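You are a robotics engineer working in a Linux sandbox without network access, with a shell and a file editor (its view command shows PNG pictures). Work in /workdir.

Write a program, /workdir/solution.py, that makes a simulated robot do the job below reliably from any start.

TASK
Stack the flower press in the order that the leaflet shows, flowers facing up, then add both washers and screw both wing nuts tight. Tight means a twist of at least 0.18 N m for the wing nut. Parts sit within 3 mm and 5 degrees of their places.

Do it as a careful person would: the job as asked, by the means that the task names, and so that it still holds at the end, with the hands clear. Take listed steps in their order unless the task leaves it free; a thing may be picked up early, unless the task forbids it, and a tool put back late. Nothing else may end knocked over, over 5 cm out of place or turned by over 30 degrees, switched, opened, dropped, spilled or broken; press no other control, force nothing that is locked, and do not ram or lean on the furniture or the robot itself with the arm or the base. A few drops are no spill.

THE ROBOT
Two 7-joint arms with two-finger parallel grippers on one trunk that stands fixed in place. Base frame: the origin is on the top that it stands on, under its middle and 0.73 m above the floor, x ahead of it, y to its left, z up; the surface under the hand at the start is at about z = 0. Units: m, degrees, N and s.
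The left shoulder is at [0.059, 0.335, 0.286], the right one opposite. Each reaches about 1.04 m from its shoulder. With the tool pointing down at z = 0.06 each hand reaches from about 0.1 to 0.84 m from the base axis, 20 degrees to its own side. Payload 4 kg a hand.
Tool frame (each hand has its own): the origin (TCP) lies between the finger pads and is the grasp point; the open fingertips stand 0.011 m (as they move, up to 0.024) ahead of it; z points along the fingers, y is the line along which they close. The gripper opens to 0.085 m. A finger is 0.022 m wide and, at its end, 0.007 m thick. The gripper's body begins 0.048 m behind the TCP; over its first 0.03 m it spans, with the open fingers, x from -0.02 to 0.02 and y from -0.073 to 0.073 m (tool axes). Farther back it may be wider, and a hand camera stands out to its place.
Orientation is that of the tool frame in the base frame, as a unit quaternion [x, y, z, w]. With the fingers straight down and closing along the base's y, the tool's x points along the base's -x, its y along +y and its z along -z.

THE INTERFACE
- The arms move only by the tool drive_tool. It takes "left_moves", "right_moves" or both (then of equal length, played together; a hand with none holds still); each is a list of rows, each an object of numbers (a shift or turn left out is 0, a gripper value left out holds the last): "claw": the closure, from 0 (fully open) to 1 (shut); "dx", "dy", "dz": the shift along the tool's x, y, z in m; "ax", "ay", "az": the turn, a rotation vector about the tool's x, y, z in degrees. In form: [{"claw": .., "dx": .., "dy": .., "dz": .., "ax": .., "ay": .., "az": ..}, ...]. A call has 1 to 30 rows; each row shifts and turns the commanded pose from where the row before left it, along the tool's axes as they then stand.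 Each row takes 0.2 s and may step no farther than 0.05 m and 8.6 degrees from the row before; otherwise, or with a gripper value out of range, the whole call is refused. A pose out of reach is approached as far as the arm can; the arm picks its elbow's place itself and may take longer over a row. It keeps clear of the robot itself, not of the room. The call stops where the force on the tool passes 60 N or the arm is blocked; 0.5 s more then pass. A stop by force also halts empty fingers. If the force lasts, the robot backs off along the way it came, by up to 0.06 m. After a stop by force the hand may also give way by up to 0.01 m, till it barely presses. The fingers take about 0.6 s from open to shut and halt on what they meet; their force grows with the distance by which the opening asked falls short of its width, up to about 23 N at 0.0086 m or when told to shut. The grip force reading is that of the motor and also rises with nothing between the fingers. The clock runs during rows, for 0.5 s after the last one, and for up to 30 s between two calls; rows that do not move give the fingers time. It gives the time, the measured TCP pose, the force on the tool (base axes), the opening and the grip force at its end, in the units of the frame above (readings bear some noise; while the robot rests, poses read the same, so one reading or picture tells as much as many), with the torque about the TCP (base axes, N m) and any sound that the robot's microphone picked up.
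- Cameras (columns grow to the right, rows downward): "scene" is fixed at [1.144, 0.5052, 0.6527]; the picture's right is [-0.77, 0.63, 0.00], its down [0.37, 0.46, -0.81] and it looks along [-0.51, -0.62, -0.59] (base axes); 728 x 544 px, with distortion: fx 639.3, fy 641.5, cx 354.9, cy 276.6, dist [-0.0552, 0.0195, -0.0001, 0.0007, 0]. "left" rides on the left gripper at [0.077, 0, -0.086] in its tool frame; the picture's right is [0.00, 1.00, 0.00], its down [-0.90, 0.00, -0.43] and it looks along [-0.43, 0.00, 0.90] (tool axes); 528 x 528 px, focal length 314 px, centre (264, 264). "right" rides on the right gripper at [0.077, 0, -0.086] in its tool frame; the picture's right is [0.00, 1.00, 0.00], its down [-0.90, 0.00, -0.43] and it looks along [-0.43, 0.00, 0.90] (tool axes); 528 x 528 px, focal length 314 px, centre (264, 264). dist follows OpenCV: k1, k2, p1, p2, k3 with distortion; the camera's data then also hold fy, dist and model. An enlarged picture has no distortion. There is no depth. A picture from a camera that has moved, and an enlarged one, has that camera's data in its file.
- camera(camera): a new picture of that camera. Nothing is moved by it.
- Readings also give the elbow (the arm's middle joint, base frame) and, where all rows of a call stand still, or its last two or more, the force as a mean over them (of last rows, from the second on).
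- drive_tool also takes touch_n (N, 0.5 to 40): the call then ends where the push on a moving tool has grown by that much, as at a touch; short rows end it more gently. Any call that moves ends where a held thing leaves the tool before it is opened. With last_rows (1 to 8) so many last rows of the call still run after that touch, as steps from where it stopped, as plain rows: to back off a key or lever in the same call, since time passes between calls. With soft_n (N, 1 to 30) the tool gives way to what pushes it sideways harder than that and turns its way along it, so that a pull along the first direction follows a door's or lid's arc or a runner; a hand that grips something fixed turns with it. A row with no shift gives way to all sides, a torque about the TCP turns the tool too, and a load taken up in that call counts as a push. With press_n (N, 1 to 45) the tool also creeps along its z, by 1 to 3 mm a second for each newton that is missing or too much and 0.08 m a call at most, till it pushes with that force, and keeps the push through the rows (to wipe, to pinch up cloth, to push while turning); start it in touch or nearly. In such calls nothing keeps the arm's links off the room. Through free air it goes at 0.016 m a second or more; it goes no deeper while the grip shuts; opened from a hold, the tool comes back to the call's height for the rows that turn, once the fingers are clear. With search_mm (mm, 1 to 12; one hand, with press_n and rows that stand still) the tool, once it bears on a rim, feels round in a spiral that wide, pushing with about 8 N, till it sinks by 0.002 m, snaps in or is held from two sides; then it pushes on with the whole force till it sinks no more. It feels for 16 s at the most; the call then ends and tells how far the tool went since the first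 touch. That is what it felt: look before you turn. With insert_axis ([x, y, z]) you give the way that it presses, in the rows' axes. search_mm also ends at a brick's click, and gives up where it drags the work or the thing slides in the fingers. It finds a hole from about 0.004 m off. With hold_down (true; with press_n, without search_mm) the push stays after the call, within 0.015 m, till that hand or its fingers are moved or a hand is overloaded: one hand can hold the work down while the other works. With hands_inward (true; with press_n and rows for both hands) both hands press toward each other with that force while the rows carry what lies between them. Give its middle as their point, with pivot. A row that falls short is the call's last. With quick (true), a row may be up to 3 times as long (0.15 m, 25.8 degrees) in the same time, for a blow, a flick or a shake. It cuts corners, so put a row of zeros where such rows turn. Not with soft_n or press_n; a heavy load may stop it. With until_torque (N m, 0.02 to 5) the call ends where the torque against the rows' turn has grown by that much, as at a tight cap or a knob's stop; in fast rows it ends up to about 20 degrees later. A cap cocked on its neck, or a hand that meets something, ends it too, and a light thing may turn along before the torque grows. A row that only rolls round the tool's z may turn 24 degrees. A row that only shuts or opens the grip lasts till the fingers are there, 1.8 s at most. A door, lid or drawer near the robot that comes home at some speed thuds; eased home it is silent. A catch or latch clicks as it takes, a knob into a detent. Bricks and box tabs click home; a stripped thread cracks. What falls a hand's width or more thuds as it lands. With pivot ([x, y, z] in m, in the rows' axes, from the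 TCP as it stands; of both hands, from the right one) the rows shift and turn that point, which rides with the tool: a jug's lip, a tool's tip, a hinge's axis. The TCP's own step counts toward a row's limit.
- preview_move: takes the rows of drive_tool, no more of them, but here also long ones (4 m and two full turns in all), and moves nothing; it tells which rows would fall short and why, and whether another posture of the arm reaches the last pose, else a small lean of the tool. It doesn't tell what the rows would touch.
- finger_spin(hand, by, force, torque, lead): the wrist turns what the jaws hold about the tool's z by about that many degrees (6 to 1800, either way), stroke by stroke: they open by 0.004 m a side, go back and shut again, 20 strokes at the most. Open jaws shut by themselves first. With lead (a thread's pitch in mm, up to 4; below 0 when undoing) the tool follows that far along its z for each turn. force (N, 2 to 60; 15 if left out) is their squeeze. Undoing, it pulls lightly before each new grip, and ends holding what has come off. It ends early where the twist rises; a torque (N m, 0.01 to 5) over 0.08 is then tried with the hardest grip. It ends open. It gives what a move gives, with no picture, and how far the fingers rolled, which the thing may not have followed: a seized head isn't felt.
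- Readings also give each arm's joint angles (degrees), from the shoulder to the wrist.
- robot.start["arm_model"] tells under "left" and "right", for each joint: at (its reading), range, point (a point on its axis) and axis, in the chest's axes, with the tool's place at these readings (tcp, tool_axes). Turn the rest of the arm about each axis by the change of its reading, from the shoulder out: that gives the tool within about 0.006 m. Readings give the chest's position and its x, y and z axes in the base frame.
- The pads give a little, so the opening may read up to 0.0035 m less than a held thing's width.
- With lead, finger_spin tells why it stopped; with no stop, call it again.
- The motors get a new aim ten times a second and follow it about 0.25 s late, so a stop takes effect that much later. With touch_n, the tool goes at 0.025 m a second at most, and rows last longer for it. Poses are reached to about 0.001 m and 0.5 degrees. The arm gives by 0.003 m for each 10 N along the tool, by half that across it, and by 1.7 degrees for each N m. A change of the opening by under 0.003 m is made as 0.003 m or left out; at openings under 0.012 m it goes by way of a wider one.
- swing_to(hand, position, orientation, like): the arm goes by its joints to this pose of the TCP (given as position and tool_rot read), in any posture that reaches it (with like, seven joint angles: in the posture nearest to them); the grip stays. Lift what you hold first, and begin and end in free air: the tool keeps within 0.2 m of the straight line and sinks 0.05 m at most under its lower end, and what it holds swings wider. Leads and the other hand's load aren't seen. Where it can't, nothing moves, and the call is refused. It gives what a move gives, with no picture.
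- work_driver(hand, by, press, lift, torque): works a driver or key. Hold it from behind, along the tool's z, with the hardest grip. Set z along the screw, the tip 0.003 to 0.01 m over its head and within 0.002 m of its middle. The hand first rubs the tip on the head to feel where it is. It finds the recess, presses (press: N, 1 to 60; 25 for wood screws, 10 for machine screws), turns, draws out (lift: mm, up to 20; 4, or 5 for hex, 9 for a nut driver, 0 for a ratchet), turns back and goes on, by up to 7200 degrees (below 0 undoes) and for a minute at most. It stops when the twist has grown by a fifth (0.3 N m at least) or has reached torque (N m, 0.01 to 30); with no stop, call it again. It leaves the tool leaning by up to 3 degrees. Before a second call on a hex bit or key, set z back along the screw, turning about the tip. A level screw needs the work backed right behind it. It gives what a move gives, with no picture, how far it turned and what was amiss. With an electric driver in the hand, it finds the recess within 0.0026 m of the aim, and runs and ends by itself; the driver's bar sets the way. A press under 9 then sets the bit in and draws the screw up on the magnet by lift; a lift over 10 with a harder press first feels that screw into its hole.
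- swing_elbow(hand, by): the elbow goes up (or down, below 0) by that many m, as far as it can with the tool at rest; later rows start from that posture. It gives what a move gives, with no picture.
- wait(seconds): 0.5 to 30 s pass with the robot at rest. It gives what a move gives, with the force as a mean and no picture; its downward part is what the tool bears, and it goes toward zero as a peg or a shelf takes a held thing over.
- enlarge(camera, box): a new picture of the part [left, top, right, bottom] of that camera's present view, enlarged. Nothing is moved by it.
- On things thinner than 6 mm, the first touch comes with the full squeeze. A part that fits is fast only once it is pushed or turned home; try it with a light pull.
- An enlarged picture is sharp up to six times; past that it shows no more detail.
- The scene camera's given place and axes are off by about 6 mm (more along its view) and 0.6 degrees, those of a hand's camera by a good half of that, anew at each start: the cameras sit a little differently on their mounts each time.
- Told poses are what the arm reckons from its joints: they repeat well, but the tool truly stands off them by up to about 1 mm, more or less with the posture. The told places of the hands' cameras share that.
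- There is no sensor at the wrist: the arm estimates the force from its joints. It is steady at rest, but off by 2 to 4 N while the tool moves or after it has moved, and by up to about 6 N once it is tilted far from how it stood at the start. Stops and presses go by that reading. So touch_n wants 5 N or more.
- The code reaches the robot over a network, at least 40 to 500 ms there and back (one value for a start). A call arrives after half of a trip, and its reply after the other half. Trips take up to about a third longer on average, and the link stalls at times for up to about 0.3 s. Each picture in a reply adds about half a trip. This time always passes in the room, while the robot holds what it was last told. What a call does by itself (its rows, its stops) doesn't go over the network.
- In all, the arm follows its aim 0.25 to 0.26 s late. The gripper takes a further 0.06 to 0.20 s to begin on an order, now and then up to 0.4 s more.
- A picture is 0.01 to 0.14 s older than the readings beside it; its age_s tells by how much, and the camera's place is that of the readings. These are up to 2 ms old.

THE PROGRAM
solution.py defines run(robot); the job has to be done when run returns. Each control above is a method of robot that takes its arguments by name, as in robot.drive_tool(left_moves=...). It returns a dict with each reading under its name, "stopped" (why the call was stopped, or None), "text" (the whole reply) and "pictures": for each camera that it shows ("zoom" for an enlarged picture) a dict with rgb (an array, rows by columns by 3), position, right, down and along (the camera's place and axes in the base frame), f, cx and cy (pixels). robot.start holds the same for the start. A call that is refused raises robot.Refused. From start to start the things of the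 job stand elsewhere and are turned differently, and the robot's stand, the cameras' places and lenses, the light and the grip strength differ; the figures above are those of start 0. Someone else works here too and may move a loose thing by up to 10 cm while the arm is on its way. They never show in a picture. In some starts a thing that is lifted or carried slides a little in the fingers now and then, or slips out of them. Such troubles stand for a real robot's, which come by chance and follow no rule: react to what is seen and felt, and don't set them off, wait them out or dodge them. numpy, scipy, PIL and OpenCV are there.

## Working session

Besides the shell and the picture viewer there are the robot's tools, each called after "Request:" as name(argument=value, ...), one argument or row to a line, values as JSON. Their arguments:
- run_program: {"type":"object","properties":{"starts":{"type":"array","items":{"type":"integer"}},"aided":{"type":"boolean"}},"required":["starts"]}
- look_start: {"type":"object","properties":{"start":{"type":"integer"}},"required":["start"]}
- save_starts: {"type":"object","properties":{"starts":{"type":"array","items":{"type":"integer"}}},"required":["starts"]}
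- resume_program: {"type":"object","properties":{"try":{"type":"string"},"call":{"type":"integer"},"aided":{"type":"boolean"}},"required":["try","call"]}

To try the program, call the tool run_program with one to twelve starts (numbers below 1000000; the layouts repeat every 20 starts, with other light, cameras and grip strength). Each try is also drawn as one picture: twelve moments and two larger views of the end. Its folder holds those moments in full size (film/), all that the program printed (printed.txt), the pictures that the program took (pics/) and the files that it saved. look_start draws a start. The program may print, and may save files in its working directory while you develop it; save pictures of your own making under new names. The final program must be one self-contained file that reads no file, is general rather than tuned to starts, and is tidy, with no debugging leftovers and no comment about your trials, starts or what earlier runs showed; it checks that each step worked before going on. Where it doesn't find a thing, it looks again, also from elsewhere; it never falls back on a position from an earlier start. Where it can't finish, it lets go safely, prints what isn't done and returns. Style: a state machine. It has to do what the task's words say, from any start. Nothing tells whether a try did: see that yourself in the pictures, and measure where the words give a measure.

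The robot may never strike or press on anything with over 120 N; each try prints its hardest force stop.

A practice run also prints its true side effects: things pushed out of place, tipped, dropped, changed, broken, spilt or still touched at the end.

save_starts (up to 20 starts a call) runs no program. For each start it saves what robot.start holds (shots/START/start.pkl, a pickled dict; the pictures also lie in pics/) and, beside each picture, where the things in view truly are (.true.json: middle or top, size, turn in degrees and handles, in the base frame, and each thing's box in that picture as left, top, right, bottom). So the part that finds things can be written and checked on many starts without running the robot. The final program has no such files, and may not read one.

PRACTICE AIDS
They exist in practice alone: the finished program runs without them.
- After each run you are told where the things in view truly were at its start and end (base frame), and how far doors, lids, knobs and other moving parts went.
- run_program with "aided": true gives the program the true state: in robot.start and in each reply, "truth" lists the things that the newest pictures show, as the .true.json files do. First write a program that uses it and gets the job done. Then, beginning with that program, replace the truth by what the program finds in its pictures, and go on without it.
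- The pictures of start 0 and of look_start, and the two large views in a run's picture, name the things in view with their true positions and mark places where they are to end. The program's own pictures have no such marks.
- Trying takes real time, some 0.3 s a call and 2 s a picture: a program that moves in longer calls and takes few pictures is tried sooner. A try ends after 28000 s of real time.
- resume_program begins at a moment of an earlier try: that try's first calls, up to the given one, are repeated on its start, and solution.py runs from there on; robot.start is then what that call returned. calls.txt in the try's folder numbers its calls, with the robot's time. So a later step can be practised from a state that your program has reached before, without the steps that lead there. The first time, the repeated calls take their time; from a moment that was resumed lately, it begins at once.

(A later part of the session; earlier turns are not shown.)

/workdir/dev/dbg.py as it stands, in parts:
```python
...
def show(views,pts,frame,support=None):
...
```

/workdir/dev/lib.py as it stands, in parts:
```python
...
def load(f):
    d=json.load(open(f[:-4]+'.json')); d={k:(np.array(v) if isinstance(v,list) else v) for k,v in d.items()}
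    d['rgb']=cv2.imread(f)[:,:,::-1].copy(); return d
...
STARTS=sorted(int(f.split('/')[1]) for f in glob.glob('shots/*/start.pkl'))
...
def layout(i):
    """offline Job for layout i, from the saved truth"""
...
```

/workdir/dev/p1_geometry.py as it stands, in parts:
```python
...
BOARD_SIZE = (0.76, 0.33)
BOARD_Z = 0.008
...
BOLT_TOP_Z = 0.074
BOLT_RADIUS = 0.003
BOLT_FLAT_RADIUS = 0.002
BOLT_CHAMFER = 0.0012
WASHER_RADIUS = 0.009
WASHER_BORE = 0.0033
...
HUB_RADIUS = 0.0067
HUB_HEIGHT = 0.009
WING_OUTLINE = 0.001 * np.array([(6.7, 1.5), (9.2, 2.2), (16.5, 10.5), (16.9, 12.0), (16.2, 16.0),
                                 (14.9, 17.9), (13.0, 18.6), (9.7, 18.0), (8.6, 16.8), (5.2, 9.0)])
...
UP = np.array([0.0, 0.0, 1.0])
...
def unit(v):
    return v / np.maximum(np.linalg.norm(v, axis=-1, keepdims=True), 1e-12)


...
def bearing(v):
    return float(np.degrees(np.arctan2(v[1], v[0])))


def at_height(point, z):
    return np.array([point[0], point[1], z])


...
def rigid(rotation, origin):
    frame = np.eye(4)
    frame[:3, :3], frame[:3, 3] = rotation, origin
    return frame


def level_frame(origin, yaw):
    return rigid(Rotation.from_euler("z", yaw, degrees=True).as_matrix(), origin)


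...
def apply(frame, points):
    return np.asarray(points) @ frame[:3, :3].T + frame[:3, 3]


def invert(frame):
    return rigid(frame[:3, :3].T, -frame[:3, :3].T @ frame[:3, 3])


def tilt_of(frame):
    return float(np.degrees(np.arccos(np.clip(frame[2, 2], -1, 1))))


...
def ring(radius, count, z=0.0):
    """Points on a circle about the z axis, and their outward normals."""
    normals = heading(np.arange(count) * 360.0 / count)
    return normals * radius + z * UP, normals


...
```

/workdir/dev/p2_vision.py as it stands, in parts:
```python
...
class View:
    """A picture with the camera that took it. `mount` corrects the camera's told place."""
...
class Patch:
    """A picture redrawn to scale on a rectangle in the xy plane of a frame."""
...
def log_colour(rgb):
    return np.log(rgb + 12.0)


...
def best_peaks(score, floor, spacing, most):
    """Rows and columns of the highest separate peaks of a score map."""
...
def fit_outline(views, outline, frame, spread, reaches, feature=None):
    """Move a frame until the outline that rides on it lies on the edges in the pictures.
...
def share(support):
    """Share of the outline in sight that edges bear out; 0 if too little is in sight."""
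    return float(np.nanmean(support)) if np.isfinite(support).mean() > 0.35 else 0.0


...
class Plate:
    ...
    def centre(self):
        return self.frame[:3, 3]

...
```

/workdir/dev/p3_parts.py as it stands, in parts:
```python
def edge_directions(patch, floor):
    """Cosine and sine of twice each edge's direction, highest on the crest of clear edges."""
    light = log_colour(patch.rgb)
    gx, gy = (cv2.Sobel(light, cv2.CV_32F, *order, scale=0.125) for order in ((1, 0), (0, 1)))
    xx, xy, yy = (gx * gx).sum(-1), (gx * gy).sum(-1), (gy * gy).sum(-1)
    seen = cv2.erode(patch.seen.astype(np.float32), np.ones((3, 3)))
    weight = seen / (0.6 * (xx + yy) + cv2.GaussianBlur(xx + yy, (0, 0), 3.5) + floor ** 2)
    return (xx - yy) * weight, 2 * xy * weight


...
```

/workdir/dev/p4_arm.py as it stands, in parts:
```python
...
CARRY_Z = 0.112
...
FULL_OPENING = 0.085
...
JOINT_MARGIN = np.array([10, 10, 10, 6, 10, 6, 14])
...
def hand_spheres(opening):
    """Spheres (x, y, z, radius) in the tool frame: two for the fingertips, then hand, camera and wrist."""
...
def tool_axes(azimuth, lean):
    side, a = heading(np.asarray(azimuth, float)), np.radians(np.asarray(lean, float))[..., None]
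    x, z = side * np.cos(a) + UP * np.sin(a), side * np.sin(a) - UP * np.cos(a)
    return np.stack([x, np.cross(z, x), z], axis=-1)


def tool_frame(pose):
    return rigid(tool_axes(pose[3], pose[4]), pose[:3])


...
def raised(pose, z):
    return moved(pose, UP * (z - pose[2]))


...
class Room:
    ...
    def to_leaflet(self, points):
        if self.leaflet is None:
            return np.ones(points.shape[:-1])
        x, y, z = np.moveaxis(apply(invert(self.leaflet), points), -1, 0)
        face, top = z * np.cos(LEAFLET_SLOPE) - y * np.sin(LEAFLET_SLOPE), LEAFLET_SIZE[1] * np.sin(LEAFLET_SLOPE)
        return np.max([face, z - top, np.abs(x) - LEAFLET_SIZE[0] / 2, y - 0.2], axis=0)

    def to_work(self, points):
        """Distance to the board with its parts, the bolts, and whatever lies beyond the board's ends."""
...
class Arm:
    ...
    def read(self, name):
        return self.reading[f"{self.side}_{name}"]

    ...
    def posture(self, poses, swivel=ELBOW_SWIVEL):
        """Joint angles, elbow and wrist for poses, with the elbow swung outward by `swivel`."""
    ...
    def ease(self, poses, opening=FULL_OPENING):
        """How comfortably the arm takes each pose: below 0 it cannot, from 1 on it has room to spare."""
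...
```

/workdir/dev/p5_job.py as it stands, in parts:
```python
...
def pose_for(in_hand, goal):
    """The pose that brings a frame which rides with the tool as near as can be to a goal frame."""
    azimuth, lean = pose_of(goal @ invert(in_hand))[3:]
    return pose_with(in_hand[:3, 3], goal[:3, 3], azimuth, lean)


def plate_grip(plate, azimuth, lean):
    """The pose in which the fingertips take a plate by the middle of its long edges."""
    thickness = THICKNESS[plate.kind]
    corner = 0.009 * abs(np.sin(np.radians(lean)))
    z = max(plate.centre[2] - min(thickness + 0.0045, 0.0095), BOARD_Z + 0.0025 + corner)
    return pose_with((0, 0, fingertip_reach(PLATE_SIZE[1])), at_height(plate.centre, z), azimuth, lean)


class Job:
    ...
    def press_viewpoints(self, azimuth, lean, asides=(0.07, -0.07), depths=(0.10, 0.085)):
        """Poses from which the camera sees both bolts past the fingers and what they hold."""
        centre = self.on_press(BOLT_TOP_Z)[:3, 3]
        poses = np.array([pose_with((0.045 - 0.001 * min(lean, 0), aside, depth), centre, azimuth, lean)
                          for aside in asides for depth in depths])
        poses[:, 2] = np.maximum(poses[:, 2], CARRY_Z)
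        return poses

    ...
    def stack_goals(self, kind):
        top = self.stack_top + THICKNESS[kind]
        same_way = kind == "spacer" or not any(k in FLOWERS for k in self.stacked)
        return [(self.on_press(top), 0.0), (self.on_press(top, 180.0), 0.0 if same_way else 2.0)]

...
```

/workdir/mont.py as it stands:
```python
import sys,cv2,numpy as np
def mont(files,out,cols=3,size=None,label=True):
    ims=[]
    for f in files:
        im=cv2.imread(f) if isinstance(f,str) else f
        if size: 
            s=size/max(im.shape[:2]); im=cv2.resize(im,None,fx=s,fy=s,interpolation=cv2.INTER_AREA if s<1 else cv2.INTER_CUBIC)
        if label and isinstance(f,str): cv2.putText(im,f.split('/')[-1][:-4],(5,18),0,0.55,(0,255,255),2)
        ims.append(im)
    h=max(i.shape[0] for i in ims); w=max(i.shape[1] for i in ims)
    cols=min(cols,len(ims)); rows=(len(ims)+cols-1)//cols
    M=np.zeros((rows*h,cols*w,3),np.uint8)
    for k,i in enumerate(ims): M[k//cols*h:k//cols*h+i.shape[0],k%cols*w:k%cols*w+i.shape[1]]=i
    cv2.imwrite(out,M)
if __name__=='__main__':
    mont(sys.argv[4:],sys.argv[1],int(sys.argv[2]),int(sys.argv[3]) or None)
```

```bash
cd /workdir; cat >> dev/lib.py <<'E'
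def terms(self,poses,opening=FULL_OPENING):
    import inspect
    poses = np.atleast_2d(poses)
    joints, elbow, wrist = self.posture(poses)
    slack = np.minimum(joints - self.limits[:, 0], self.limits[:, 1] - joints) - JOINT_MARGIN
    spheres = hand_spheres(opening)
    hand = poses[:, None, :3] + np.einsum("nij,kj->nki", tool_axes(poses[:, 3], poses[:, 4]), spheres[:, :3])
    links = np.stack([a + t * (b - a) for a, b in ((self.shoulder, elbow), (elbow, wrist)) for t in np.linspace(0.25, 1, 6)], axis=1)
    for k in range(len(poses)):
        w=(self.room.to_work(hand[k])-spheres[:,3])[2:]
        print('   ',self.side[0],poses[k].round(3),'q',joints[k].round(),'slack %.0f'%slack[k].min(),'span %.3f'%np.linalg.norm(wrist[k]-self.shoulder),'work %.3f(%d)'%(w.min(),w.argmin()+2),'leaf %.3f'%(self.room.to_leaflet(hand[k])-spheres[:,3]).min(),'links %.3f'%np.minimum(self.room.to_work(links[k]),self.room.to_leaflet(links[k])).min(),'ease %.2f'%self.ease(poses[k],opening)[0])
E
cat > t.py <<'E'
exec(open('dev/lib.py').read())
for i in (1,8,13):
    job=layout(i); p=max([p for p in job.plates if p.kind=='spacer'],key=lambda p:p.centre[0]-p.centre[1]*0.3); print(i,p.centre,job.arms[0].limits.ravel())
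    job.stacked=job.order[:8]; a=job.arms[0]
    for lean in (28,36,44):
        g=plate_grip(p,p.yaw+180,lean); laid=pose_for(invert(tool_frame(g))@p.frame,job.stack_goals('spacer')[0][0])
        terms(a,np.array([g,raised(g,CARRY_Z),laid,job.press_viewpoints(*laid[3:])[0]]),0.07)
job=layout(13); p=[p for p in job.plates if p.kind=='lid'][0]
for a in job.arms:
  for s in (0,180): terms(a,plate_grip(p,p.yaw+s,0),0.07)
E
python3 t.py
```

```text
1 [ 0.829 -0.048  0.019] [-175.  175. -126.  126. -175.  175.    2.  145. -175.  175. -117.  117. -175.  175.]
    l [  0.823  -0.041   0.032 313.     28.   ] q [ 20.  76. -13.  29.   3.  51.  27.] slack 21 span 0.714 work 0.024(2) leaf 0.246 links 0.191 ease 0.06
    l [  0.823  -0.041   0.112 313.     28.   ] q [ 20.  72. -14.  24.   4.  60.  26.] slack 16 span 0.721 work 0.104(2) leaf 0.286 links 0.198 ease -0.16
    l [  0.541   0.06    0.065 -45.     28.   ] q [ 10.  40. -21. 113.  64.   6. -40.] slack 26 span 0.417 work 0.034(13) leaf 0.144 links 0.244 ease -0.61
    l [  0.536   0.164   0.141 -45.     28.   ] q [-11.  28. -28. 117.  -2.  15.  36.] slack 22 span 0.398 work 0.088(2) leaf 0.240 links 0.259 ease -0.17
    l [  0.821  -0.04    0.032 313.     36.   ] q [ 17.  71. -14.  47.  -4.  32.  35.] slack 39 span 0.679 work 0.021(2) leaf 0.246 links 0.200 ease 0.70
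    l [  0.821  -0.04    0.112 313.     36.   ] q [ 17.  65. -14.  45.  -2.  39.  31.] slack 37 span 0.683 work 0.101(2) leaf 0.286 links 0.210 ease 1.07
    l [  0.54    0.061   0.065 -45.     36.   ] q [   7.   41.  -21.  121.  179.   13. -152.] slack -14 span 0.379 work 0.027(13) leaf 0.144 links 0.245 ease -0.72
    l [  0.53    0.17    0.128 -45.     36.   ] q [ -15.   30.  -27.  126. -100.    8.  138.] slack 13 span 0.353 work 0.080(2) leaf 0.234 links 0.257 ease -0.52
    l [  0.82   -0.038   0.031 313.     44.   ] q [ 14.  69. -14.  58. -26.  18.  57.] slack 47 span 0.648 work 0.017(2) leaf 0.246 links 0.203 ease 0.00
    l [  0.82   -0.038   0.112 313.     44.   ] q [ 14.  62. -15.  57. -16.  24.  46.] slack 49 span 0.649 work 0.098(2) leaf 0.287 links 0.215 ease 0.31
    l [  0.538   0.063   0.064 -45.     44.   ] q [   6.   44.  -20.  127. -169.   29. -161.] slack -4 span 0.345 work 0.022(13) leaf 0.144 links 0.242 ease -0.19
    l [  0.525   0.175   0.115 -45.     44.   ] q [ -17.   34.  -24.  133. -138.   23. -178.] slack -17 span 0.315 work 0.072(2) leaf 0.227 links 0.253 ease -0.84
8 [ 0.829 -0.048  0.019] [-175.  175. -126.  126. -175.  175.    2.  145. -175.  175. -117.  117. -175.  175.]
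    l [  0.823  -0.041   0.032 313.     28.   ] q [-163.  -77.  165.   32.    4.   48.   28.] slack 0 span 0.709 work 0.024(2) leaf 0.227 links 0.193 ease 0.00
    l [  0.823  -0.041   0.112 313.     28.   ] q [-162.  -72.  165.   27.    4.   57.   26.] slack 0 span 0.716 work 0.104(2) leaf 0.267 links 0.201 ease -0.00
    l [  0.514   0.022   0.065 -35.     28.   ] q [-164.  -41.  157.  116.   99.   13.  -91.] slack 1 span 0.402 work 0.034(13) leaf 0.095 links 0.248 ease -0.25
    l [  0.491   0.124   0.141 -35.     28.   ] q [174. -26. 146. 126.  56.  10. -40.] slack -9 span 0.354 work 0.088(2) leaf 0.181 links 0.262 ease -0.45
    l [  0.821  -0.04    0.032 313.     36.   ] q [-166.  -72.  165.   48.   -4.   30.   36.] slack -1 span 0.674 work 0.021(2) leaf 0.227 links 0.201 ease -0.05
    l [  0.821  -0.04    0.112 313.     36.   ] q [-166.  -66.  164.   47.   -2.   37.   32.] slack -1 span 0.678 work 0.101(2) leaf 0.267 links 0.212 ease -0.06
    l [  0.513   0.024   0.065 -35.     36.   ] q [-164.  -42.  157.  124.  147.   22. -139.] slack 1 span 0.361 work 0.027(13) leaf 0.095 links 0.244 ease 0.06
    l [  0.484   0.129   0.128 -35.     36.   ] q [ 173.  -28.  148.  135.  159.   13. -140.] slack -8 span 0.301 work 0.080(2) leaf 0.174 links 0.261 ease -0.41
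    l [  0.82   -0.038   0.031 313.     44.   ] q [-169.  -70.  164.   59.  -27.   16.   59.] slack -4 span 0.644 work 0.017(2) leaf 0.227 links 0.204 ease -0.18
    l [  0.82   -0.038   0.112 313.     44.   ] q [-169.  -63.  163.   59.  -17.   22.   47.] slack -4 span 0.645 work 0.098(2) leaf 0.268 links 0.216 ease -0.20
    l [  0.511   0.025   0.064 -35.     44.   ] q [-163.  -45.  159.  131.  165.   38. -155.] slack 0 span 0.324 work 0.022(13) leaf 0.095 links 0.225 ease 0.01
    l [  0.479   0.133   0.115 -35.     44.   ] q [ 175.  -34.  153.  144.  180.   34. -157.] slack -15 span 0.253 work 0.072(2) leaf 0.166 links 0.255 ease -0.75
13 [ 0.723 -0.154  0.019] [-175.  175. -126.  126. -175.  175.    2.  145. -175.  175. -117.  117. -175.  175.]
    l [  0.717  -0.147   0.032 313.     28.   ] q [ 30.  70. -13.  46.  13.  37.  10.] slack 38 span 0.675 work 0.024(2) leaf 0.225 links 0.204 ease 0.96
    l [  0.717  -0.147   0.112 313.     28.   ] q [ 30.  64. -14.  43.  12.  46.  10.] slack 35 span 0.682 work 0.104(2) leaf 0.265 links 0.214 ease 1.13
    l [  0.435  -0.046   0.065 -45.     28.   ] q [ 30.  40. -21. 116. 101.  14. -95.] slack 23 span 0.395 work 0.034(13) leaf 0.132 links 0.248 ease -0.20
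    l [  0.43    0.058   0.141 -45.     28.   ] q [  7.  25. -32. 125.  61.  10. -46.] slack 14 span 0.346 work 0.088(2) leaf 0.231 links 0.263 ease -0.39
    l [  0.715  -0.146   0.032 313.     36.   ] q [ 28.  67. -13.  60.  13.  20.  10.] slack 49 span 0.637 work 0.021(2) leaf 0.225 links 0.210 ease 0.08
    l [  0.715  -0.146   0.112 313.     36.   ] q [ 28.  60. -14.  58.  11.  28.  10.] slack 50 span 0.642 work 0.101(2) leaf 0.265 links 0.221 ease 0.48
    l [  0.434  -0.045   0.065 -45.     36.   ] q [  30.   41.  -20.  124.  147.   23. -140.] slack 15 span 0.354 work 0.027(13) leaf 0.132 links 0.247 ease 0.26
    l [  0.424   0.064   0.128 -45.     36.   ] q [   7.   27.  -30.  135.  157.   15. -140.] slack 4 span 0.293 work 0.080(2) leaf 0.225 links 0.261 ease -0.15
    l [  0.714  -0.144   0.031 313.     44.   ] q [ 26.  66. -14.  70.   5.   3.  18.] slack 50 span 0.604 work 0.017(2) leaf 0.225 links 0.212 ease -0.73
    l [  0.714  -0.144   0.112 313.     44.   ] q [ 25.  58. -15.  69.   9.  11.  13.] slack 58 span 0.605 work 0.098(2) leaf 0.265 links 0.224 ease -0.34
    l [  0.432  -0.043   0.064 -45.     44.   ] q [  31.   45.  -19.  131.  163.   39. -155.] slack 2 span 0.318 work 0.022(13) leaf 0.132 links 0.242 ease 0.08
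    l [  0.419   0.069   0.115 -45.     44.   ] q [   9.   34.  -25.  144.  178.   36. -157.] slack -13 span 0.245 work 0.072(2) leaf 0.218 links 0.255 ease -0.65
    l [  0.352  -0.143   0.037 135.      0.   ] q [ 50.  53. -16.  80.  20.  50. 154.] slack 7 span 0.565 work 0.033(2) leaf 0.007 links 0.215 ease -0.03
    l [  0.352  -0.143   0.037 315.      0.   ] q [ 50.  53. -16.  80.  20.  50. -26.] slack 59 span 0.565 work 0.033(2) leaf 0.007 links 0.215 ease -0.03
    r [  0.352  -0.143   0.037 135.      0.   ] q [ 15.  36. -24. 124.  34.  26.  69.] slack 15 span 0.355 work 0.033(2) leaf 0.007 links 0.099 ease -0.03
    r [  0.352  -0.143   0.037 315.      0.   ] q [  15.   36.  -24.  124.   34.   26. -111.] slack 15 span 0.355 work 0.033(2) leaf 0.007 links 0.099 ease -0.03
```

```bash
cd /workdir; cat > t.py <<'E'
exec(open('dev/lib.py').read())
for i in STARTS:
    st=pickle.load(open(f'shots/{i}/start.pkl','rb'))
    print(i,*[(np.round(st[s+'_joint angles']).astype(int).tolist(),np.round(st[s+'_position'],2).tolist()) for s in ('left','right')])
E
python3 t.py
```

```text
0 ([-8, 20, -44, 90, 14, 76, 142], [0.43, 0.16, 0.3]) ([-39, 36, -81, 88, 36, 87, 138], [0.47, -0.27, 0.31])
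1 ([29, 25, 57, 93, -21, 74, -148], [0.48, 0.4, 0.27]) ([20, 23, -19, 77, 7, 81, 141], [0.45, -0.08, 0.32])
2 ([-4, 16, -37, 86, 10, 81, 146], [0.43, 0.17, 0.33]) ([-29, 35, -57, 82, 29, 79, 151], [0.53, -0.29, 0.27])
3 ([5, 16, -28, 81, 7, 85, 147], [0.43, 0.15, 0.36]) ([-24, 34, -54, 85, 28, 75, 147], [0.52, -0.26, 0.25])
4 ([29, 36, 68, 88, -34, 79, -139], [0.52, 0.41, 0.25]) ([35, 15, -9, 81, 2, 84, 136], [0.37, -0.05, 0.35])
5 ([-40, 47, -93, 93, 47, 90, 127], [0.46, 0.28, 0.28]) ([24, 12, -18, 87, 4, 82, 138], [0.37, -0.09, 0.34])
6 ([-47, 25, -73, 90, 24, 82, 152], [0.44, 0.31, 0.32]) ([11, 25, -28, 88, 12, 70, 138], [0.45, -0.1, 0.25])
7 ([126, -36, 71, 98, 34, 94, 124], [0.38, 0.26, 0.35]) ([0, 20, -38, 86, 13, 79, 141], [0.44, -0.14, 0.31])
8 ([109, -37, 73, 97, 36, 94, 143], [0.4, 0.37, 0.34]) ([44, 17, 0, 78, 0, 85, 136], [0.37, -0.03, 0.35])
9 ([3, 26, 37, 85, -16, 74, -145], [0.5, 0.5, 0.27]) ([47, 21, 1, 79, 0, 80, 134], [0.38, 0.0, 0.31])
10 ([-15, 22, -34, 94, 13, 68, 159], [0.48, 0.26, 0.25]) ([0, 19, -39, 79, 12, 86, 142], [0.44, -0.14, 0.35])
11 ([-27, 30, -58, 92, 26, 73, 144], [0.48, 0.25, 0.25]) ([32, 16, -11, 90, 3, 75, 136], [0.37, -0.06, 0.3])
12 ([30, 25, 62, 95, -23, 74, -145], [0.47, 0.41, 0.26]) ([43, 19, -2, 82, 1, 79, 134], [0.38, -0.02, 0.31])
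14 ([-26, 7, -43, 100, 5, 75, 162], [0.38, 0.25, 0.31]) ([8, 22, -31, 84, 12, 77, 140], [0.45, -0.11, 0.3])
15 ([23, 15, 55, 94, -13, 78, -146], [0.43, 0.46, 0.31]) ([4, 26, 43, 77, -18, 83, -142], [0.5, -0.51, 0.31])
16 ([15, 20, 48, 93, -16, 74, -144], [0.46, 0.47, 0.28]) ([47, 24, -1, 86, 0, 69, 132], [0.38, 0.02, 0.25])
17 ([17, 20, 40, 95, -14, 70, -153], [0.47, 0.42, 0.26]) ([17, 23, -22, 78, 8, 81, 141], [0.45, -0.09, 0.32])
18 ([-30, 25, -63, 78, 22, 89, 150], [0.48, 0.26, 0.36]) ([14, 22, -25, 80, 9, 80, 141], [0.45, -0.1, 0.32])
19 ([-30, 26, -54, 95, 22, 71, 151], [0.47, 0.28, 0.26]) ([23, 22, -14, 72, 5, 87, 144], [0.45, -0.08, 0.35])
20 ([7, 22, -30, 90, 11, 71, 141], [0.44, 0.12, 0.26]) ([-26, 31, -63, 85, 28, 80, 142], [0.49, -0.24, 0.29])
21 ([-49, 44, -86, 83, 44, 93, 146], [0.5, 0.38, 0.3]) ([43, 20, -2, 83, 1, 77, 134], [0.38, -0.01, 0.3])
22 ([-1, 19, -36, 90, 11, 75, 144], [0.43, 0.16, 0.3]) ([-25, 33, -66, 82, 30, 84, 140], [0.49, -0.23, 0.3])
23 ([1, 24, -43, 83, 16, 80, 136], [0.45, 0.11, 0.31]) ([-23, 32, -62, 83, 29, 82, 140], [0.5, -0.22, 0.29])
33 ([-38, 22, -77, 93, 21, 82, 139], [0.4, 0.22, 0.33]) ([0, 21, -40, 84, 14, 80, 139], [0.44, -0.13, 0.32])
36 ([16, 14, 47, 98, -11, 73, -147], [0.42, 0.46, 0.29]) ([37, 18, -8, 90, 2, 73, 135], [0.37, -0.04, 0.29])
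40 ([-6, 15, -35, 95, 9, 72, 150], [0.42, 0.19, 0.29]) ([-42, 40, -85, 93, 40, 84, 134], [0.46, -0.29, 0.28])
1002 ([-16, 22, -61, 81, 19, 88, 137], [0.43, 0.16, 0.36]) ([-27, 30, -62, 86, 27, 80, 143], [0.49, -0.24, 0.29])
```

```bash
cd /workdir; ls runs/003_start0/pics | grep png | tail -14 | tr '\n' ' '; python3 mont.py v/a.png 3 528 runs/003_start0/pics/06[3-7]_zoom.png runs/008_start1/fit026.jpg; python3 - <<'E'
exec(open('/workdir/dev/lib.py').read())
j=layout(0)
for a in j.arms: print(a.senses,a.zeros,a.lengths,a.shoulder)
j=layout(5)
for a in j.arms: print(a.senses,a.zeros,a.lengths,a.shoulder)
E
```

```text
038_right.png 044_right.png 045_zoom.png 046_zoom.png 049_right.png 050_zoom.png 051_zoom.png 056_right.png 057_zoom.png 058_zoom.png 062_right.png 063_zoom.png 066_right.png 067_zoom.png [-1.  1.  1.  1.  1.  1.  1.] [ 90.78     0.6131   1.9275  -0.6213  -0.0206  -0.2846 271.189 ] [0.4208 0.3144 0.3095] [0.0592 0.3351 0.2856]
[ 1.  1. -1.  1. -1.  1. -1.] [-88.7205   0.8511   2.2093  -0.8625   0.6539  -0.6812  90.9854] [0.4209 0.3145 0.3095] [ 0.0565 -0.3344  0.2856]
[-1.  1.  1.  1.  1.  1.  1.] [ 91.2798   0.8656   2.1191  -0.8701   1.0057  -0.8533 270.8355] [0.4209 0.3144 0.3095] [0.0564 0.3341 0.2857]
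[ 1.  1. -1.  1. -1.  1. -1.] [-89.8229   0.2598   1.3641  -0.2798  -0.1813  -0.0601  91.1989] [0.4208 0.3144 0.3095] [ 0.0621 -0.3349  0.2857]
```

View /workdir/v/a.png

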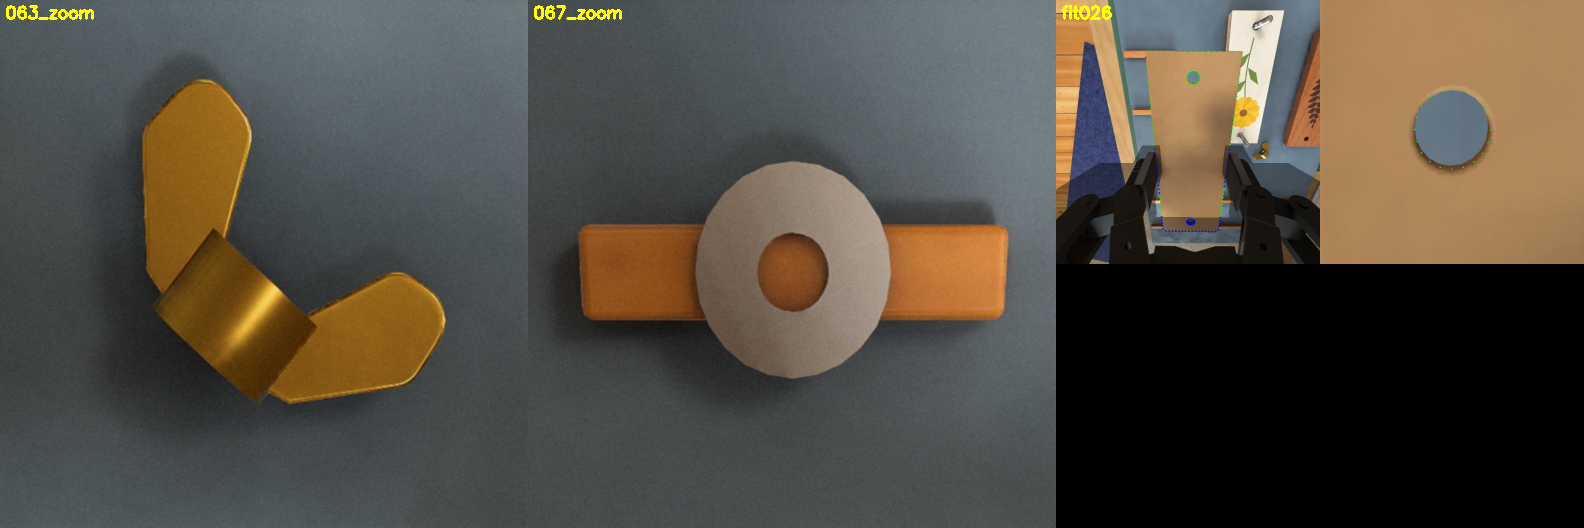

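```bash
cd /workdir; wc -l dev/*.py; grep -n "^def \|^class \|    def " dev/p3_parts.py dev/p4_arm.py dev/p5_job.py | cut -c1-110
```

```text
   39 dev/base.py
   49 dev/dbg.py
   25 dev/e1.py
   33 dev/e2.py
   35 dev/e3.py
   12 dev/e4.py
   20 dev/geo.py
   42 dev/lib.py
  118 dev/p1_geometry.py
  321 dev/p2_vision.py
   86 dev/p3_parts.py
  293 dev/p4_arm.py
  220 dev/p5_job.py
 1293 total
dev/p3_parts.py:1:def edge_directions(patch, floor):
dev/p3_parts.py:11:def seek(view, outline, frame, radius, pitch, floor=0.008):
dev/p3_parts.py:35:def circle_outline(*radii):
dev/p3_parts.py:40:def bolt_outline(toward_eye):
dev/p3_parts.py:51:def find_bolt(view, guess, radius):
dev/p3_parts.py:58:def bolt_top(press, end):
dev/p3_parts.py:62:def press_between(tops):
dev/p3_parts.py:67:def fit_mount(sightings, press):
dev/p3_parts.py:74:    def press_at(numbers):
dev/p3_parts.py:77:    def misses(numbers):
dev/p4_arm.py:15:def hand_spheres(opening):
dev/p4_arm.py:24:def tool_axes(azimuth, lean):
dev/p4_arm.py:30:def tool_frame(pose):
dev/p4_arm.py:34:def pose_of(frame):
dev/p4_arm.py:39:def pose_with(point_in_tool, place, azimuth, lean=0.0):
dev/p4_arm.py:44:def moved(pose, shift):
dev/p4_arm.py:48:def raised(pose, z):
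dev/p4_arm.py:52:def between(waypoints, stride=0.04, turn=7.0):
dev/p4_arm.py:61:class Room:
dev/p4_arm.py:64:    def __init__(self):
dev/p4_arm.py:67:    def to_leaflet(self, points):
dev/p4_arm.py:74:    def to_work(self, points):
dev/p4_arm.py:88:class Arm:
dev/p4_arm.py:91:    def __init__(self, robot, side, room):
dev/p4_arm.py:110:    def read(self, name):
dev/p4_arm.py:114:    def frame(self):
dev/p4_arm.py:118:    def pose(self):
dev/p4_arm.py:122:    def opening(self):
dev/p4_arm.py:127:    def _twists(self, elbow, wrist, axes):
dev/p4_arm.py:136:    def posture(self, poses, swivel=ELBOW_SWIVEL):
dev/p4_arm.py:148:    def ease(self, poses, opening=FULL_OPENING):
dev/p4_arm.py:163:    def route(self, start, goal):
dev/p4_arm.py:194:    def _play(self, rows, **options):
dev/p4_arm.py:203:    def _rows(self, waypoints, stride):
dev/p4_arm.py:215:    def move(self, pose, stride=0.04, **options):
dev/p4_arm.py:224:    def settle(self, pose):
dev/p4_arm.py:236:    def travel(self, goal):
dev/p4_arm.py:249:    def park(self):
dev/p4_arm.py:257:    def open_to(self, opening):
dev/p4_arm.py:262:    def _view(self, picture):
dev/p4_arm.py:275:    def look(self):
dev/p4_arm.py:278:    def look_closely(self, view, points, margin):
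dev/p4_arm.py:284:def box_around(view, points, margin):
dev/p5_job.py:9:class Load:
dev/p5_job.py:17:def pose_for(in_hand, goal):
dev/p5_job.py:23:def plate_grip(plate, azimuth, lean):
dev/p5_job.py:31:class Job:
dev/p5_job.py:34:    def __init__(self, robot):
dev/p5_job.py:45:    def stack_top(self):
dev/p5_job.py:48:    def on_press(self, z, turn=0.0):
dev/p5_job.py:52:    def call_on(self, arm):
dev/p5_job.py:57:    def press_viewpoints(self, azimuth, lean, asides=(0.07, -0.07), depths=(0.10, 0.085)):
dev/p5_job.py:65:    def sight_bolts(self, arm, view):
dev/p5_job.py:67:        def guesses():
dev/p5_job.py:89:    def calibrate(self, arm):
dev/p5_job.py:112:    def plan_plate(self, plate, goals):
dev/p5_job.py:127:    def stack_goals(self, kind):
dev/p5_job.py:132:    def fit_plate(self, arm, view, frame, spread, close):
dev/p5_job.py:142:    def take_plate(self):
dev/p5_job.py:172:    def thread_plate(self):
```

```bash
cd /workdir; python3 - <<'E'
s=open('dev/p3_parts.py').read()
a=s.index('def seek('); b=s.index('def circle_outline')
s=s[:a]+'''def cast_flat(points, eye):
    """Where points appear in the xy plane when seen from the eye."""
    return (eye + (points - eye) * (eye[2] / (eye[2] - points[..., 2:])))[..., :2]


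def outline_scores(view, outline, frame, size, pitch):
    """Slide an outline over a region of the frame's xy plane; scores are about 1 where edges bear it out."""
    eye = apply(invert(frame), view.frame[:3, 3])
    flat, ahead = (cast_flat(p, eye) / pitch for p in (outline[0], outline[0] + 1e-4 * outline[2]))
    half = int(np.abs(flat).max()) + 2
    patch = Patch(view, frame, np.add(size, 2 * half * pitch), pitch)
    tx, ty = unit(ahead - flat).T
    score = 0.0
    for field, weights in zip(edge_directions(patch), (ty * ty - tx * tx, -2 * tx * ty)):
        kernel = np.zeros((2 * half + 1, 2 * half + 1), np.float32)
        for corner in itertools.product((0, 1), repeat=2):
            cells = np.floor(flat).astype(int) + corner
            np.add.at(kernel, tuple((cells + half).T[::-1]), weights * np.prod(1 - np.abs(flat - cells), axis=1))
        score = score + cv2.filter2D(field, -1, kernel / len(flat))
    return patch, score * (np.abs(patch.x) <= size[0] / 2) * (np.abs(patch.y) <= size[1] / 2)


def seek(view, outline, guess, radius, pitch):
    """The place, level with a guess and near it, where an outline fits best, and its score."""
    patch, score = outline_scores(view, outline, level_frame(guess, 0.0), (2 * radius, 2 * radius), pitch)
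    peak = np.unravel_index(score.argmax(), score.shape)
    near = np.hypot(patch.x - patch.x[peak], patch.y - patch.y[peak]) < 4 * pitch
    crest = np.maximum(score - 0.7 * score[peak], 1e-9) * near
    return (patch.points * crest[..., None]).sum((0, 1)) / crest.sum(), float(score[peak])


'''+s[b:]
s=s.replace("def edge_directions(patch, floor):","def edge_directions(patch):").replace("+ floor ** 2)","+ 0.008 ** 2)")
a=s.index('def circle_outline'); b=s.index('def bolt_top')
s=s[:a]+'''def ring_outline(radius, bore=None):
    """Outline of a flat disc, or of a ring if it has a bore."""
    points, normals = ring(radius, 60)
    if bore:
        rim, outward = ring(bore, 30)
        points, normals = np.vstack([points, rim]), np.vstack([normals, -outward])
    return points, normals, np.cross(UP, normals)


def bolt_outline(toward_eye):
    """A bolt's flat top, the far side of its chamfer and the upper end of its shank."""
    level = unit(at_height(toward_eye, 0.0))
    rim, outward = ring(BOLT_RADIUS, 90, -BOLT_CHAMFER)
    far = outward @ level < 0
    sideways = np.repeat([np.cross(UP, level), np.cross(level, UP)], 16, axis=0)
    flanks = BOLT_RADIUS * sideways - np.outer(BOLT_CHAMFER + np.tile(np.linspace(0, 0.005, 16), 2), UP)
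    parts = [ring_outline(BOLT_FLAT_RADIUS), (rim[far], outward[far], np.cross(UP, outward[far])),
             (flanks, sideways, [UP] * len(flanks))]
    return tuple(np.vstack(part) for part in zip(*parts))


def find_bolt(view, guess, radius):
    """The middle of a bolt's top near a guess, or None."""
    guess = at_height(guess, BOLT_TOP_Z)
    place, score = seek(view, bolt_outline(view.frame[:3, 3] - guess), guess, radius, 0.00012)
    return place if score > 0.48 else None


'''+s[b:]
s+='''
WASHER_OUTLINE = ring_outline(WASHER_RADIUS, WASHER_BORE)


def find_washers(view, frame, size, pitch=0.0007):
    """Places of what looks like a washer in a region, the most likely first."""
    patch, score = outline_scores(view, WASHER_OUTLINE, frame, size, pitch)
    return [(float(score[peak]), patch.points[peak]) for peak in best_peaks(score, 0.25, 0.015 / pitch, 4)]


def brassiness(rgb):
    red, green, blue = np.moveaxis(log_colour(rgb), -1, 0)
    return np.minimum(2 * green - red - blue, red - blue)


def nut_bodies():
    """Corners of the hub and the two wings. The nut's z is its axis, from the hub's foot up; x runs along the wings."""
    hub = np.vstack([ring(HUB_RADIUS, 32, z)[0] for z in (0.0, HUB_HEIGHT)])
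    return [hub] + [np.array([(side * x, y, z) for x, z in WING_OUTLINE for y in (-0.0012, 0.0012)]) for side in (1, -1)]


def nut_outline(frame, eye):
    """A wing nut's silhouette in its own frame, as seen from the eye."""
    eye = apply(invert(frame), eye)
    across = np.linalg.svd(eye[None])[2][1:].T

    def flat(points):
        return ((points - eye) @ across / ((points - eye) @ -unit(eye))[..., None] * 1000).astype(np.float32)

    bodies = nut_bodies()
    hulls = [body[cv2.convexHull(flat(body), returnPoints=False)[:, 0]] for body in bodies]
    samples = []
    for hull in hulls:
        others = [flat(other) for other in hulls if other is not hull]
        for a, b in zip(hull, np.roll(hull, -1, axis=0)):
            normal = unit(np.cross(b - a, a - eye))
            normal *= np.sign(normal @ (a - hull.mean(0)))
            count = int(np.ceil(np.linalg.norm(np.cross(b - a, unit(eye))) / 0.0012))
            for point in a + np.outer((np.arange(count) + 0.5) / count, b - a):
                if all(cv2.pointPolygonTest(other, flat(point + 0.0003 * normal).tolist(), False) < 0 for other in others):
                    samples.append((point, normal, unit(b - a)))
    return tuple(np.array(samples).transpose(1, 0, 2))


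def fit_nut(view, frame, spread, reaches=(0.003, 0.0015, 0.0008)):
    support = None
    for reach in reaches:
        outline = nut_outline(frame, view.frame[:3, 3])
        frame, support = fit_outline([view], outline, frame, spread, [reach], brassiness)
    show([view], outline[0], frame, support)
    return frame, share(support)


NUT_STANDING = level_frame((0, 0, 0), 0.0)
NUT_LYING = rigid([[0, 0, 1], [1, 0, 0], [0, 1, 0]], (-HUB_HEIGHT, 0, HUB_RADIUS))


def find_nuts(view, frame, size, pitch=0.0008):
    """Wing nuts that lie or stand on the frame's xy plane: (score, frame of the nut), best first."""
    patch = Patch(view, frame, size, pitch)
    brass = (np.clip((brassiness(patch.rgb) - 0.25) / 0.25, 0, 1) * patch.seen).astype(np.float32)
    found = []
    for peak in best_peaks(cv2.GaussianBlur(brass, (0, 0), 0.008 / pitch), 0.2, 0.025 / pitch, 6):
        middle = level_frame(patch.points[peak], 0.0)
        eye, half = view.frame[:3, 3] - middle[:3, 3], int(0.045 / pitch)
        near = Patch(view, middle, (0.13, 0.13), pitch)
        blob = np.clip((brassiness(near.rgb) - 0.25) / 0.25, 0, 1).astype(np.float32)
        matches = []
        for rest, yaw in [(NUT_LYING, y) for y in range(0, 360, 8)] + [(NUT_STANDING, y) for y in range(0, 180, 8)]:
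            nut = level_frame((0, 0, 0), yaw) @ rest
            shape = np.zeros((2 * half + 1, 2 * half + 1), np.float32)
            for body in nut_bodies():
                corners = (cast_flat(apply(nut, body), eye) / pitch + half) * 16
                cv2.fillConvexPoly(shape, cv2.convexHull(corners.astype(np.int32)), 1.0, shift=4)
            around = cv2.dilate(shape, np.ones((9, 9))) * 1.0
            common, covered = (cv2.filter2D(blob * near.seen, -1, kernel) for kernel in (shape, around))
            overlap = common / (shape.sum() + covered - common) * (np.hypot(near.x, near.y) < 0.02)
            best = np.unravel_index(overlap.argmax(), overlap.shape)
            matches.append((float(overlap[best]), level_frame(near.points[best], 0.0) @ nut))
        found.append(max(matches, key=lambda match: match[0]))
    return sorted([match for match in found if match[0] > 0.3], key=lambda match: -match[0])
'''
open('dev/p3_parts.py','w').write(s)
E
cat > t.py <<'E'
exec(open('dev/lib.py').read())
os.chdir('v'); os.system('rm -f fit*.jpg')
for run,fs,lay in (('006_start0',('010_zoom','011_zoom','030_left','032_left','059_right','052_right'),0),('006_start1',('010_zoom','011_zoom','035_left','038_left'),1)):
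    os.chdir('..'); job=layout(lay); os.chdir('v')
    print('truth',job.nuts,job.washers)
    for f in fs:
        v=View(load(f'../runs/{run}/pics/{f}.png')); t=time.time(); N=find_nuts(v,job.room.board,BOARD_SIZE); t=time.time()-t
        print(f,round(t,2),[(round(s,2),apply(n,(0,0,.009))[:2].round(3).tolist(),round(bearing(n[:3,0])),round(tilt_of(n))) for s,n in N])
        t=time.time(); W=find_washers(v,job.room.board@level_frame(UP*0.0086,0),BOARD_SIZE); print('     W',round(time.time()-t,2),[(round(s,2),p[:2].round(3).tolist()) for s,p in W])
v=View(load('../runs/003_start0/pics/063_zoom.png')); c=v.frame[:3,3]; 
for g in ((0.555,-0.177),(0.596,-0.05)):
    N=find_nuts(v,level_frame((*g,BOARD_Z),0),(0.06,0.06))
    for s,n in N:
        f,sup=fit_nut(v,n,(0.003,0.001,0.003,0.05,0.15,0.15)); print(s,sup,apply(f,(0,0,0.009)),bearing(f[:3,0]),tilt_of(f),f[2,0])
E
python3 t.py
```

```text
truth [(array([ 0.555, -0.177,  0.015]), -103.0), (array([ 0.596, -0.05 ,  0.015]), 139.0)] [array([ 0.685, -0.285,  0.016]), array([ 0.685, -0.015,  0.016])]
010_zoom 1.45 [(0.73, [0.575, -0.053], 138, 90), (0.67, [0.531, -0.181], -118, 90), (0.67, [0.48, 0.15], 120, 0), (0.66, [0.474, 0.143], 154, 90), (0.61, [0.459, 0.147], -54, 90), (0.4, [0.65, 0.114], 146, 90)]
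     W 0.1 [(0.66, [0.665, -0.017]), (0.6, [0.664, -0.289]), (0.34, [0.734, -0.089]), (0.33, [0.462, -0.098])]
011_zoom 1.46 [(0.77, [0.575, -0.053], 138, 90), (0.68, [0.531, -0.181], -110, 90), (0.46, [0.653, 0.088], -134, 90), (0.31, [0.648, -0.437], -134, 90)]
     W 0.1 [(0.68, [0.665, -0.017]), (0.61, [0.664, -0.29]), (0.34, [0.758, -0.34]), (0.34, [0.462, -0.098])]
030_left 1.53 [(0.72, [0.601, -0.05], 130, 90), (0.64, [0.495, 0.143], 154, 90), (0.64, [0.496, 0.143], 154, 90), (0.64, [0.506, 0.161], -46, 90), (0.64, [0.513, 0.152], 88, 0), (0.62, [0.491, 0.155], 82, 90)]
     W 0.09 [(0.85, [0.69, -0.015]), (0.36, [0.669, 0.186]), (0.35, [0.674, 0.054]), (0.34, [0.587, 0.186])]
032_left 1.53 [(0.66, [0.559, -0.178], -118, 90), (0.66, [0.499, 0.161], 42, 90), (0.66, [0.507, 0.155], -118, 90), (0.66, [0.497, 0.147], -166, 90), (0.65, [0.493, 0.151], 74, 90), (0.54, [0.601, -0.052], 146, 90)]
     W 0.09 [(0.96, [0.689, -0.016]), (0.36, [0.495, -0.224]), (0.35, [0.673, 0.054]), (0.33, [0.499, 0.054])]
059_right 0.54 [(0.68, [0.553, -0.174], -94, 90), (0.62, [0.594, -0.045], 122, 90)]
     W 0.09 [(0.89, [0.684, -0.284]), (0.37, [0.509, -0.219]), (0.33, [0.655, -0.382]), (0.33, [0.669, -0.353])]
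052_right 0.54 [(0.79, [0.555, -0.175], -102, 90), (0.68, [0.598, -0.048], 138, 90)]
     W 0.09 [(0.78, [0.688, -0.285]), (0.76, [0.688, -0.012]), (0.31, [0.604, -0.053]), (0.28, [0.758, -0.216])]
truth [(array([ 0.579, -0.119,  0.015]), 120.0), (array([0.432, 0.098, 0.015]), 96.0)] [array([0.686, 0.   , 0.016]), array([0.495, 0.191, 0.016])]
010_zoom 1.61 [(0.76, [0.581, -0.12], 122, 90), (0.71, [0.433, 0.098], 106, 90), (0.67, [0.246, 0.183], -94, 90), (0.67, [0.24, 0.189], 18, 90), (0.66, [0.246, 0.184], -94, 90), (0.63, [0.23, 0.187], 58, 90)]
     W 0.11 [(0.91, [0.495, 0.193]), (0.35, [0.406, 0.035]), (0.34, [0.337, 0.323]), (0.34, [0.685, 0.097])]
011_zoom 0.56 [(0.7, [0.58, -0.12], 122, 90), (0.63, [0.433, 0.098], 106, 90)]
     W 0.08 [(0.85, [0.689, -0.0]), (0.75, [0.495, 0.193]), (0.36, [0.7, -0.277]), (0.35, [0.603, -0.185])]
035_left 1.55 [(0.74, [0.431, 0.093], 90, 90), (0.65, [0.242, 0.182], -38, 90), (0.65, [0.239, 0.165], 146, 90), (0.65, [0.234, 0.18], 74, 90), (0.64, [0.233, 0.179], 74, 90), (0.62, [0.232, 0.167], 114, 90)]
     W 0.09 [(0.84, [0.496, 0.186]), (0.36, [0.339, 0.317]), (0.35, [0.494, 0.283]), (0.35, [0.435, 0.224])]
038_left 1.6 [(0.67, [0.24, 0.168], -142, 90), (0.67, [0.244, 0.184], -38, 90), (0.67, [0.239, 0.168], -142, 90), (0.63, [0.231, 0.169], 130, 90), (0.61, [0.431, 0.093], 98, 90), (0.57, [0.227, 0.18], -102, 90)]
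     W 0.09 [(0.97, [0.495, 0.188]), (0.34, [0.406, 0.024]), (0.34, [0.594, 0.188]), (0.33, [0.492, 0.285])]
0.9116095304489136 0.9724770642201835 [ 0.5958 -0.0507  0.0156] 139.43834395619467 89.58532572020285 -0.002223931009720676
```

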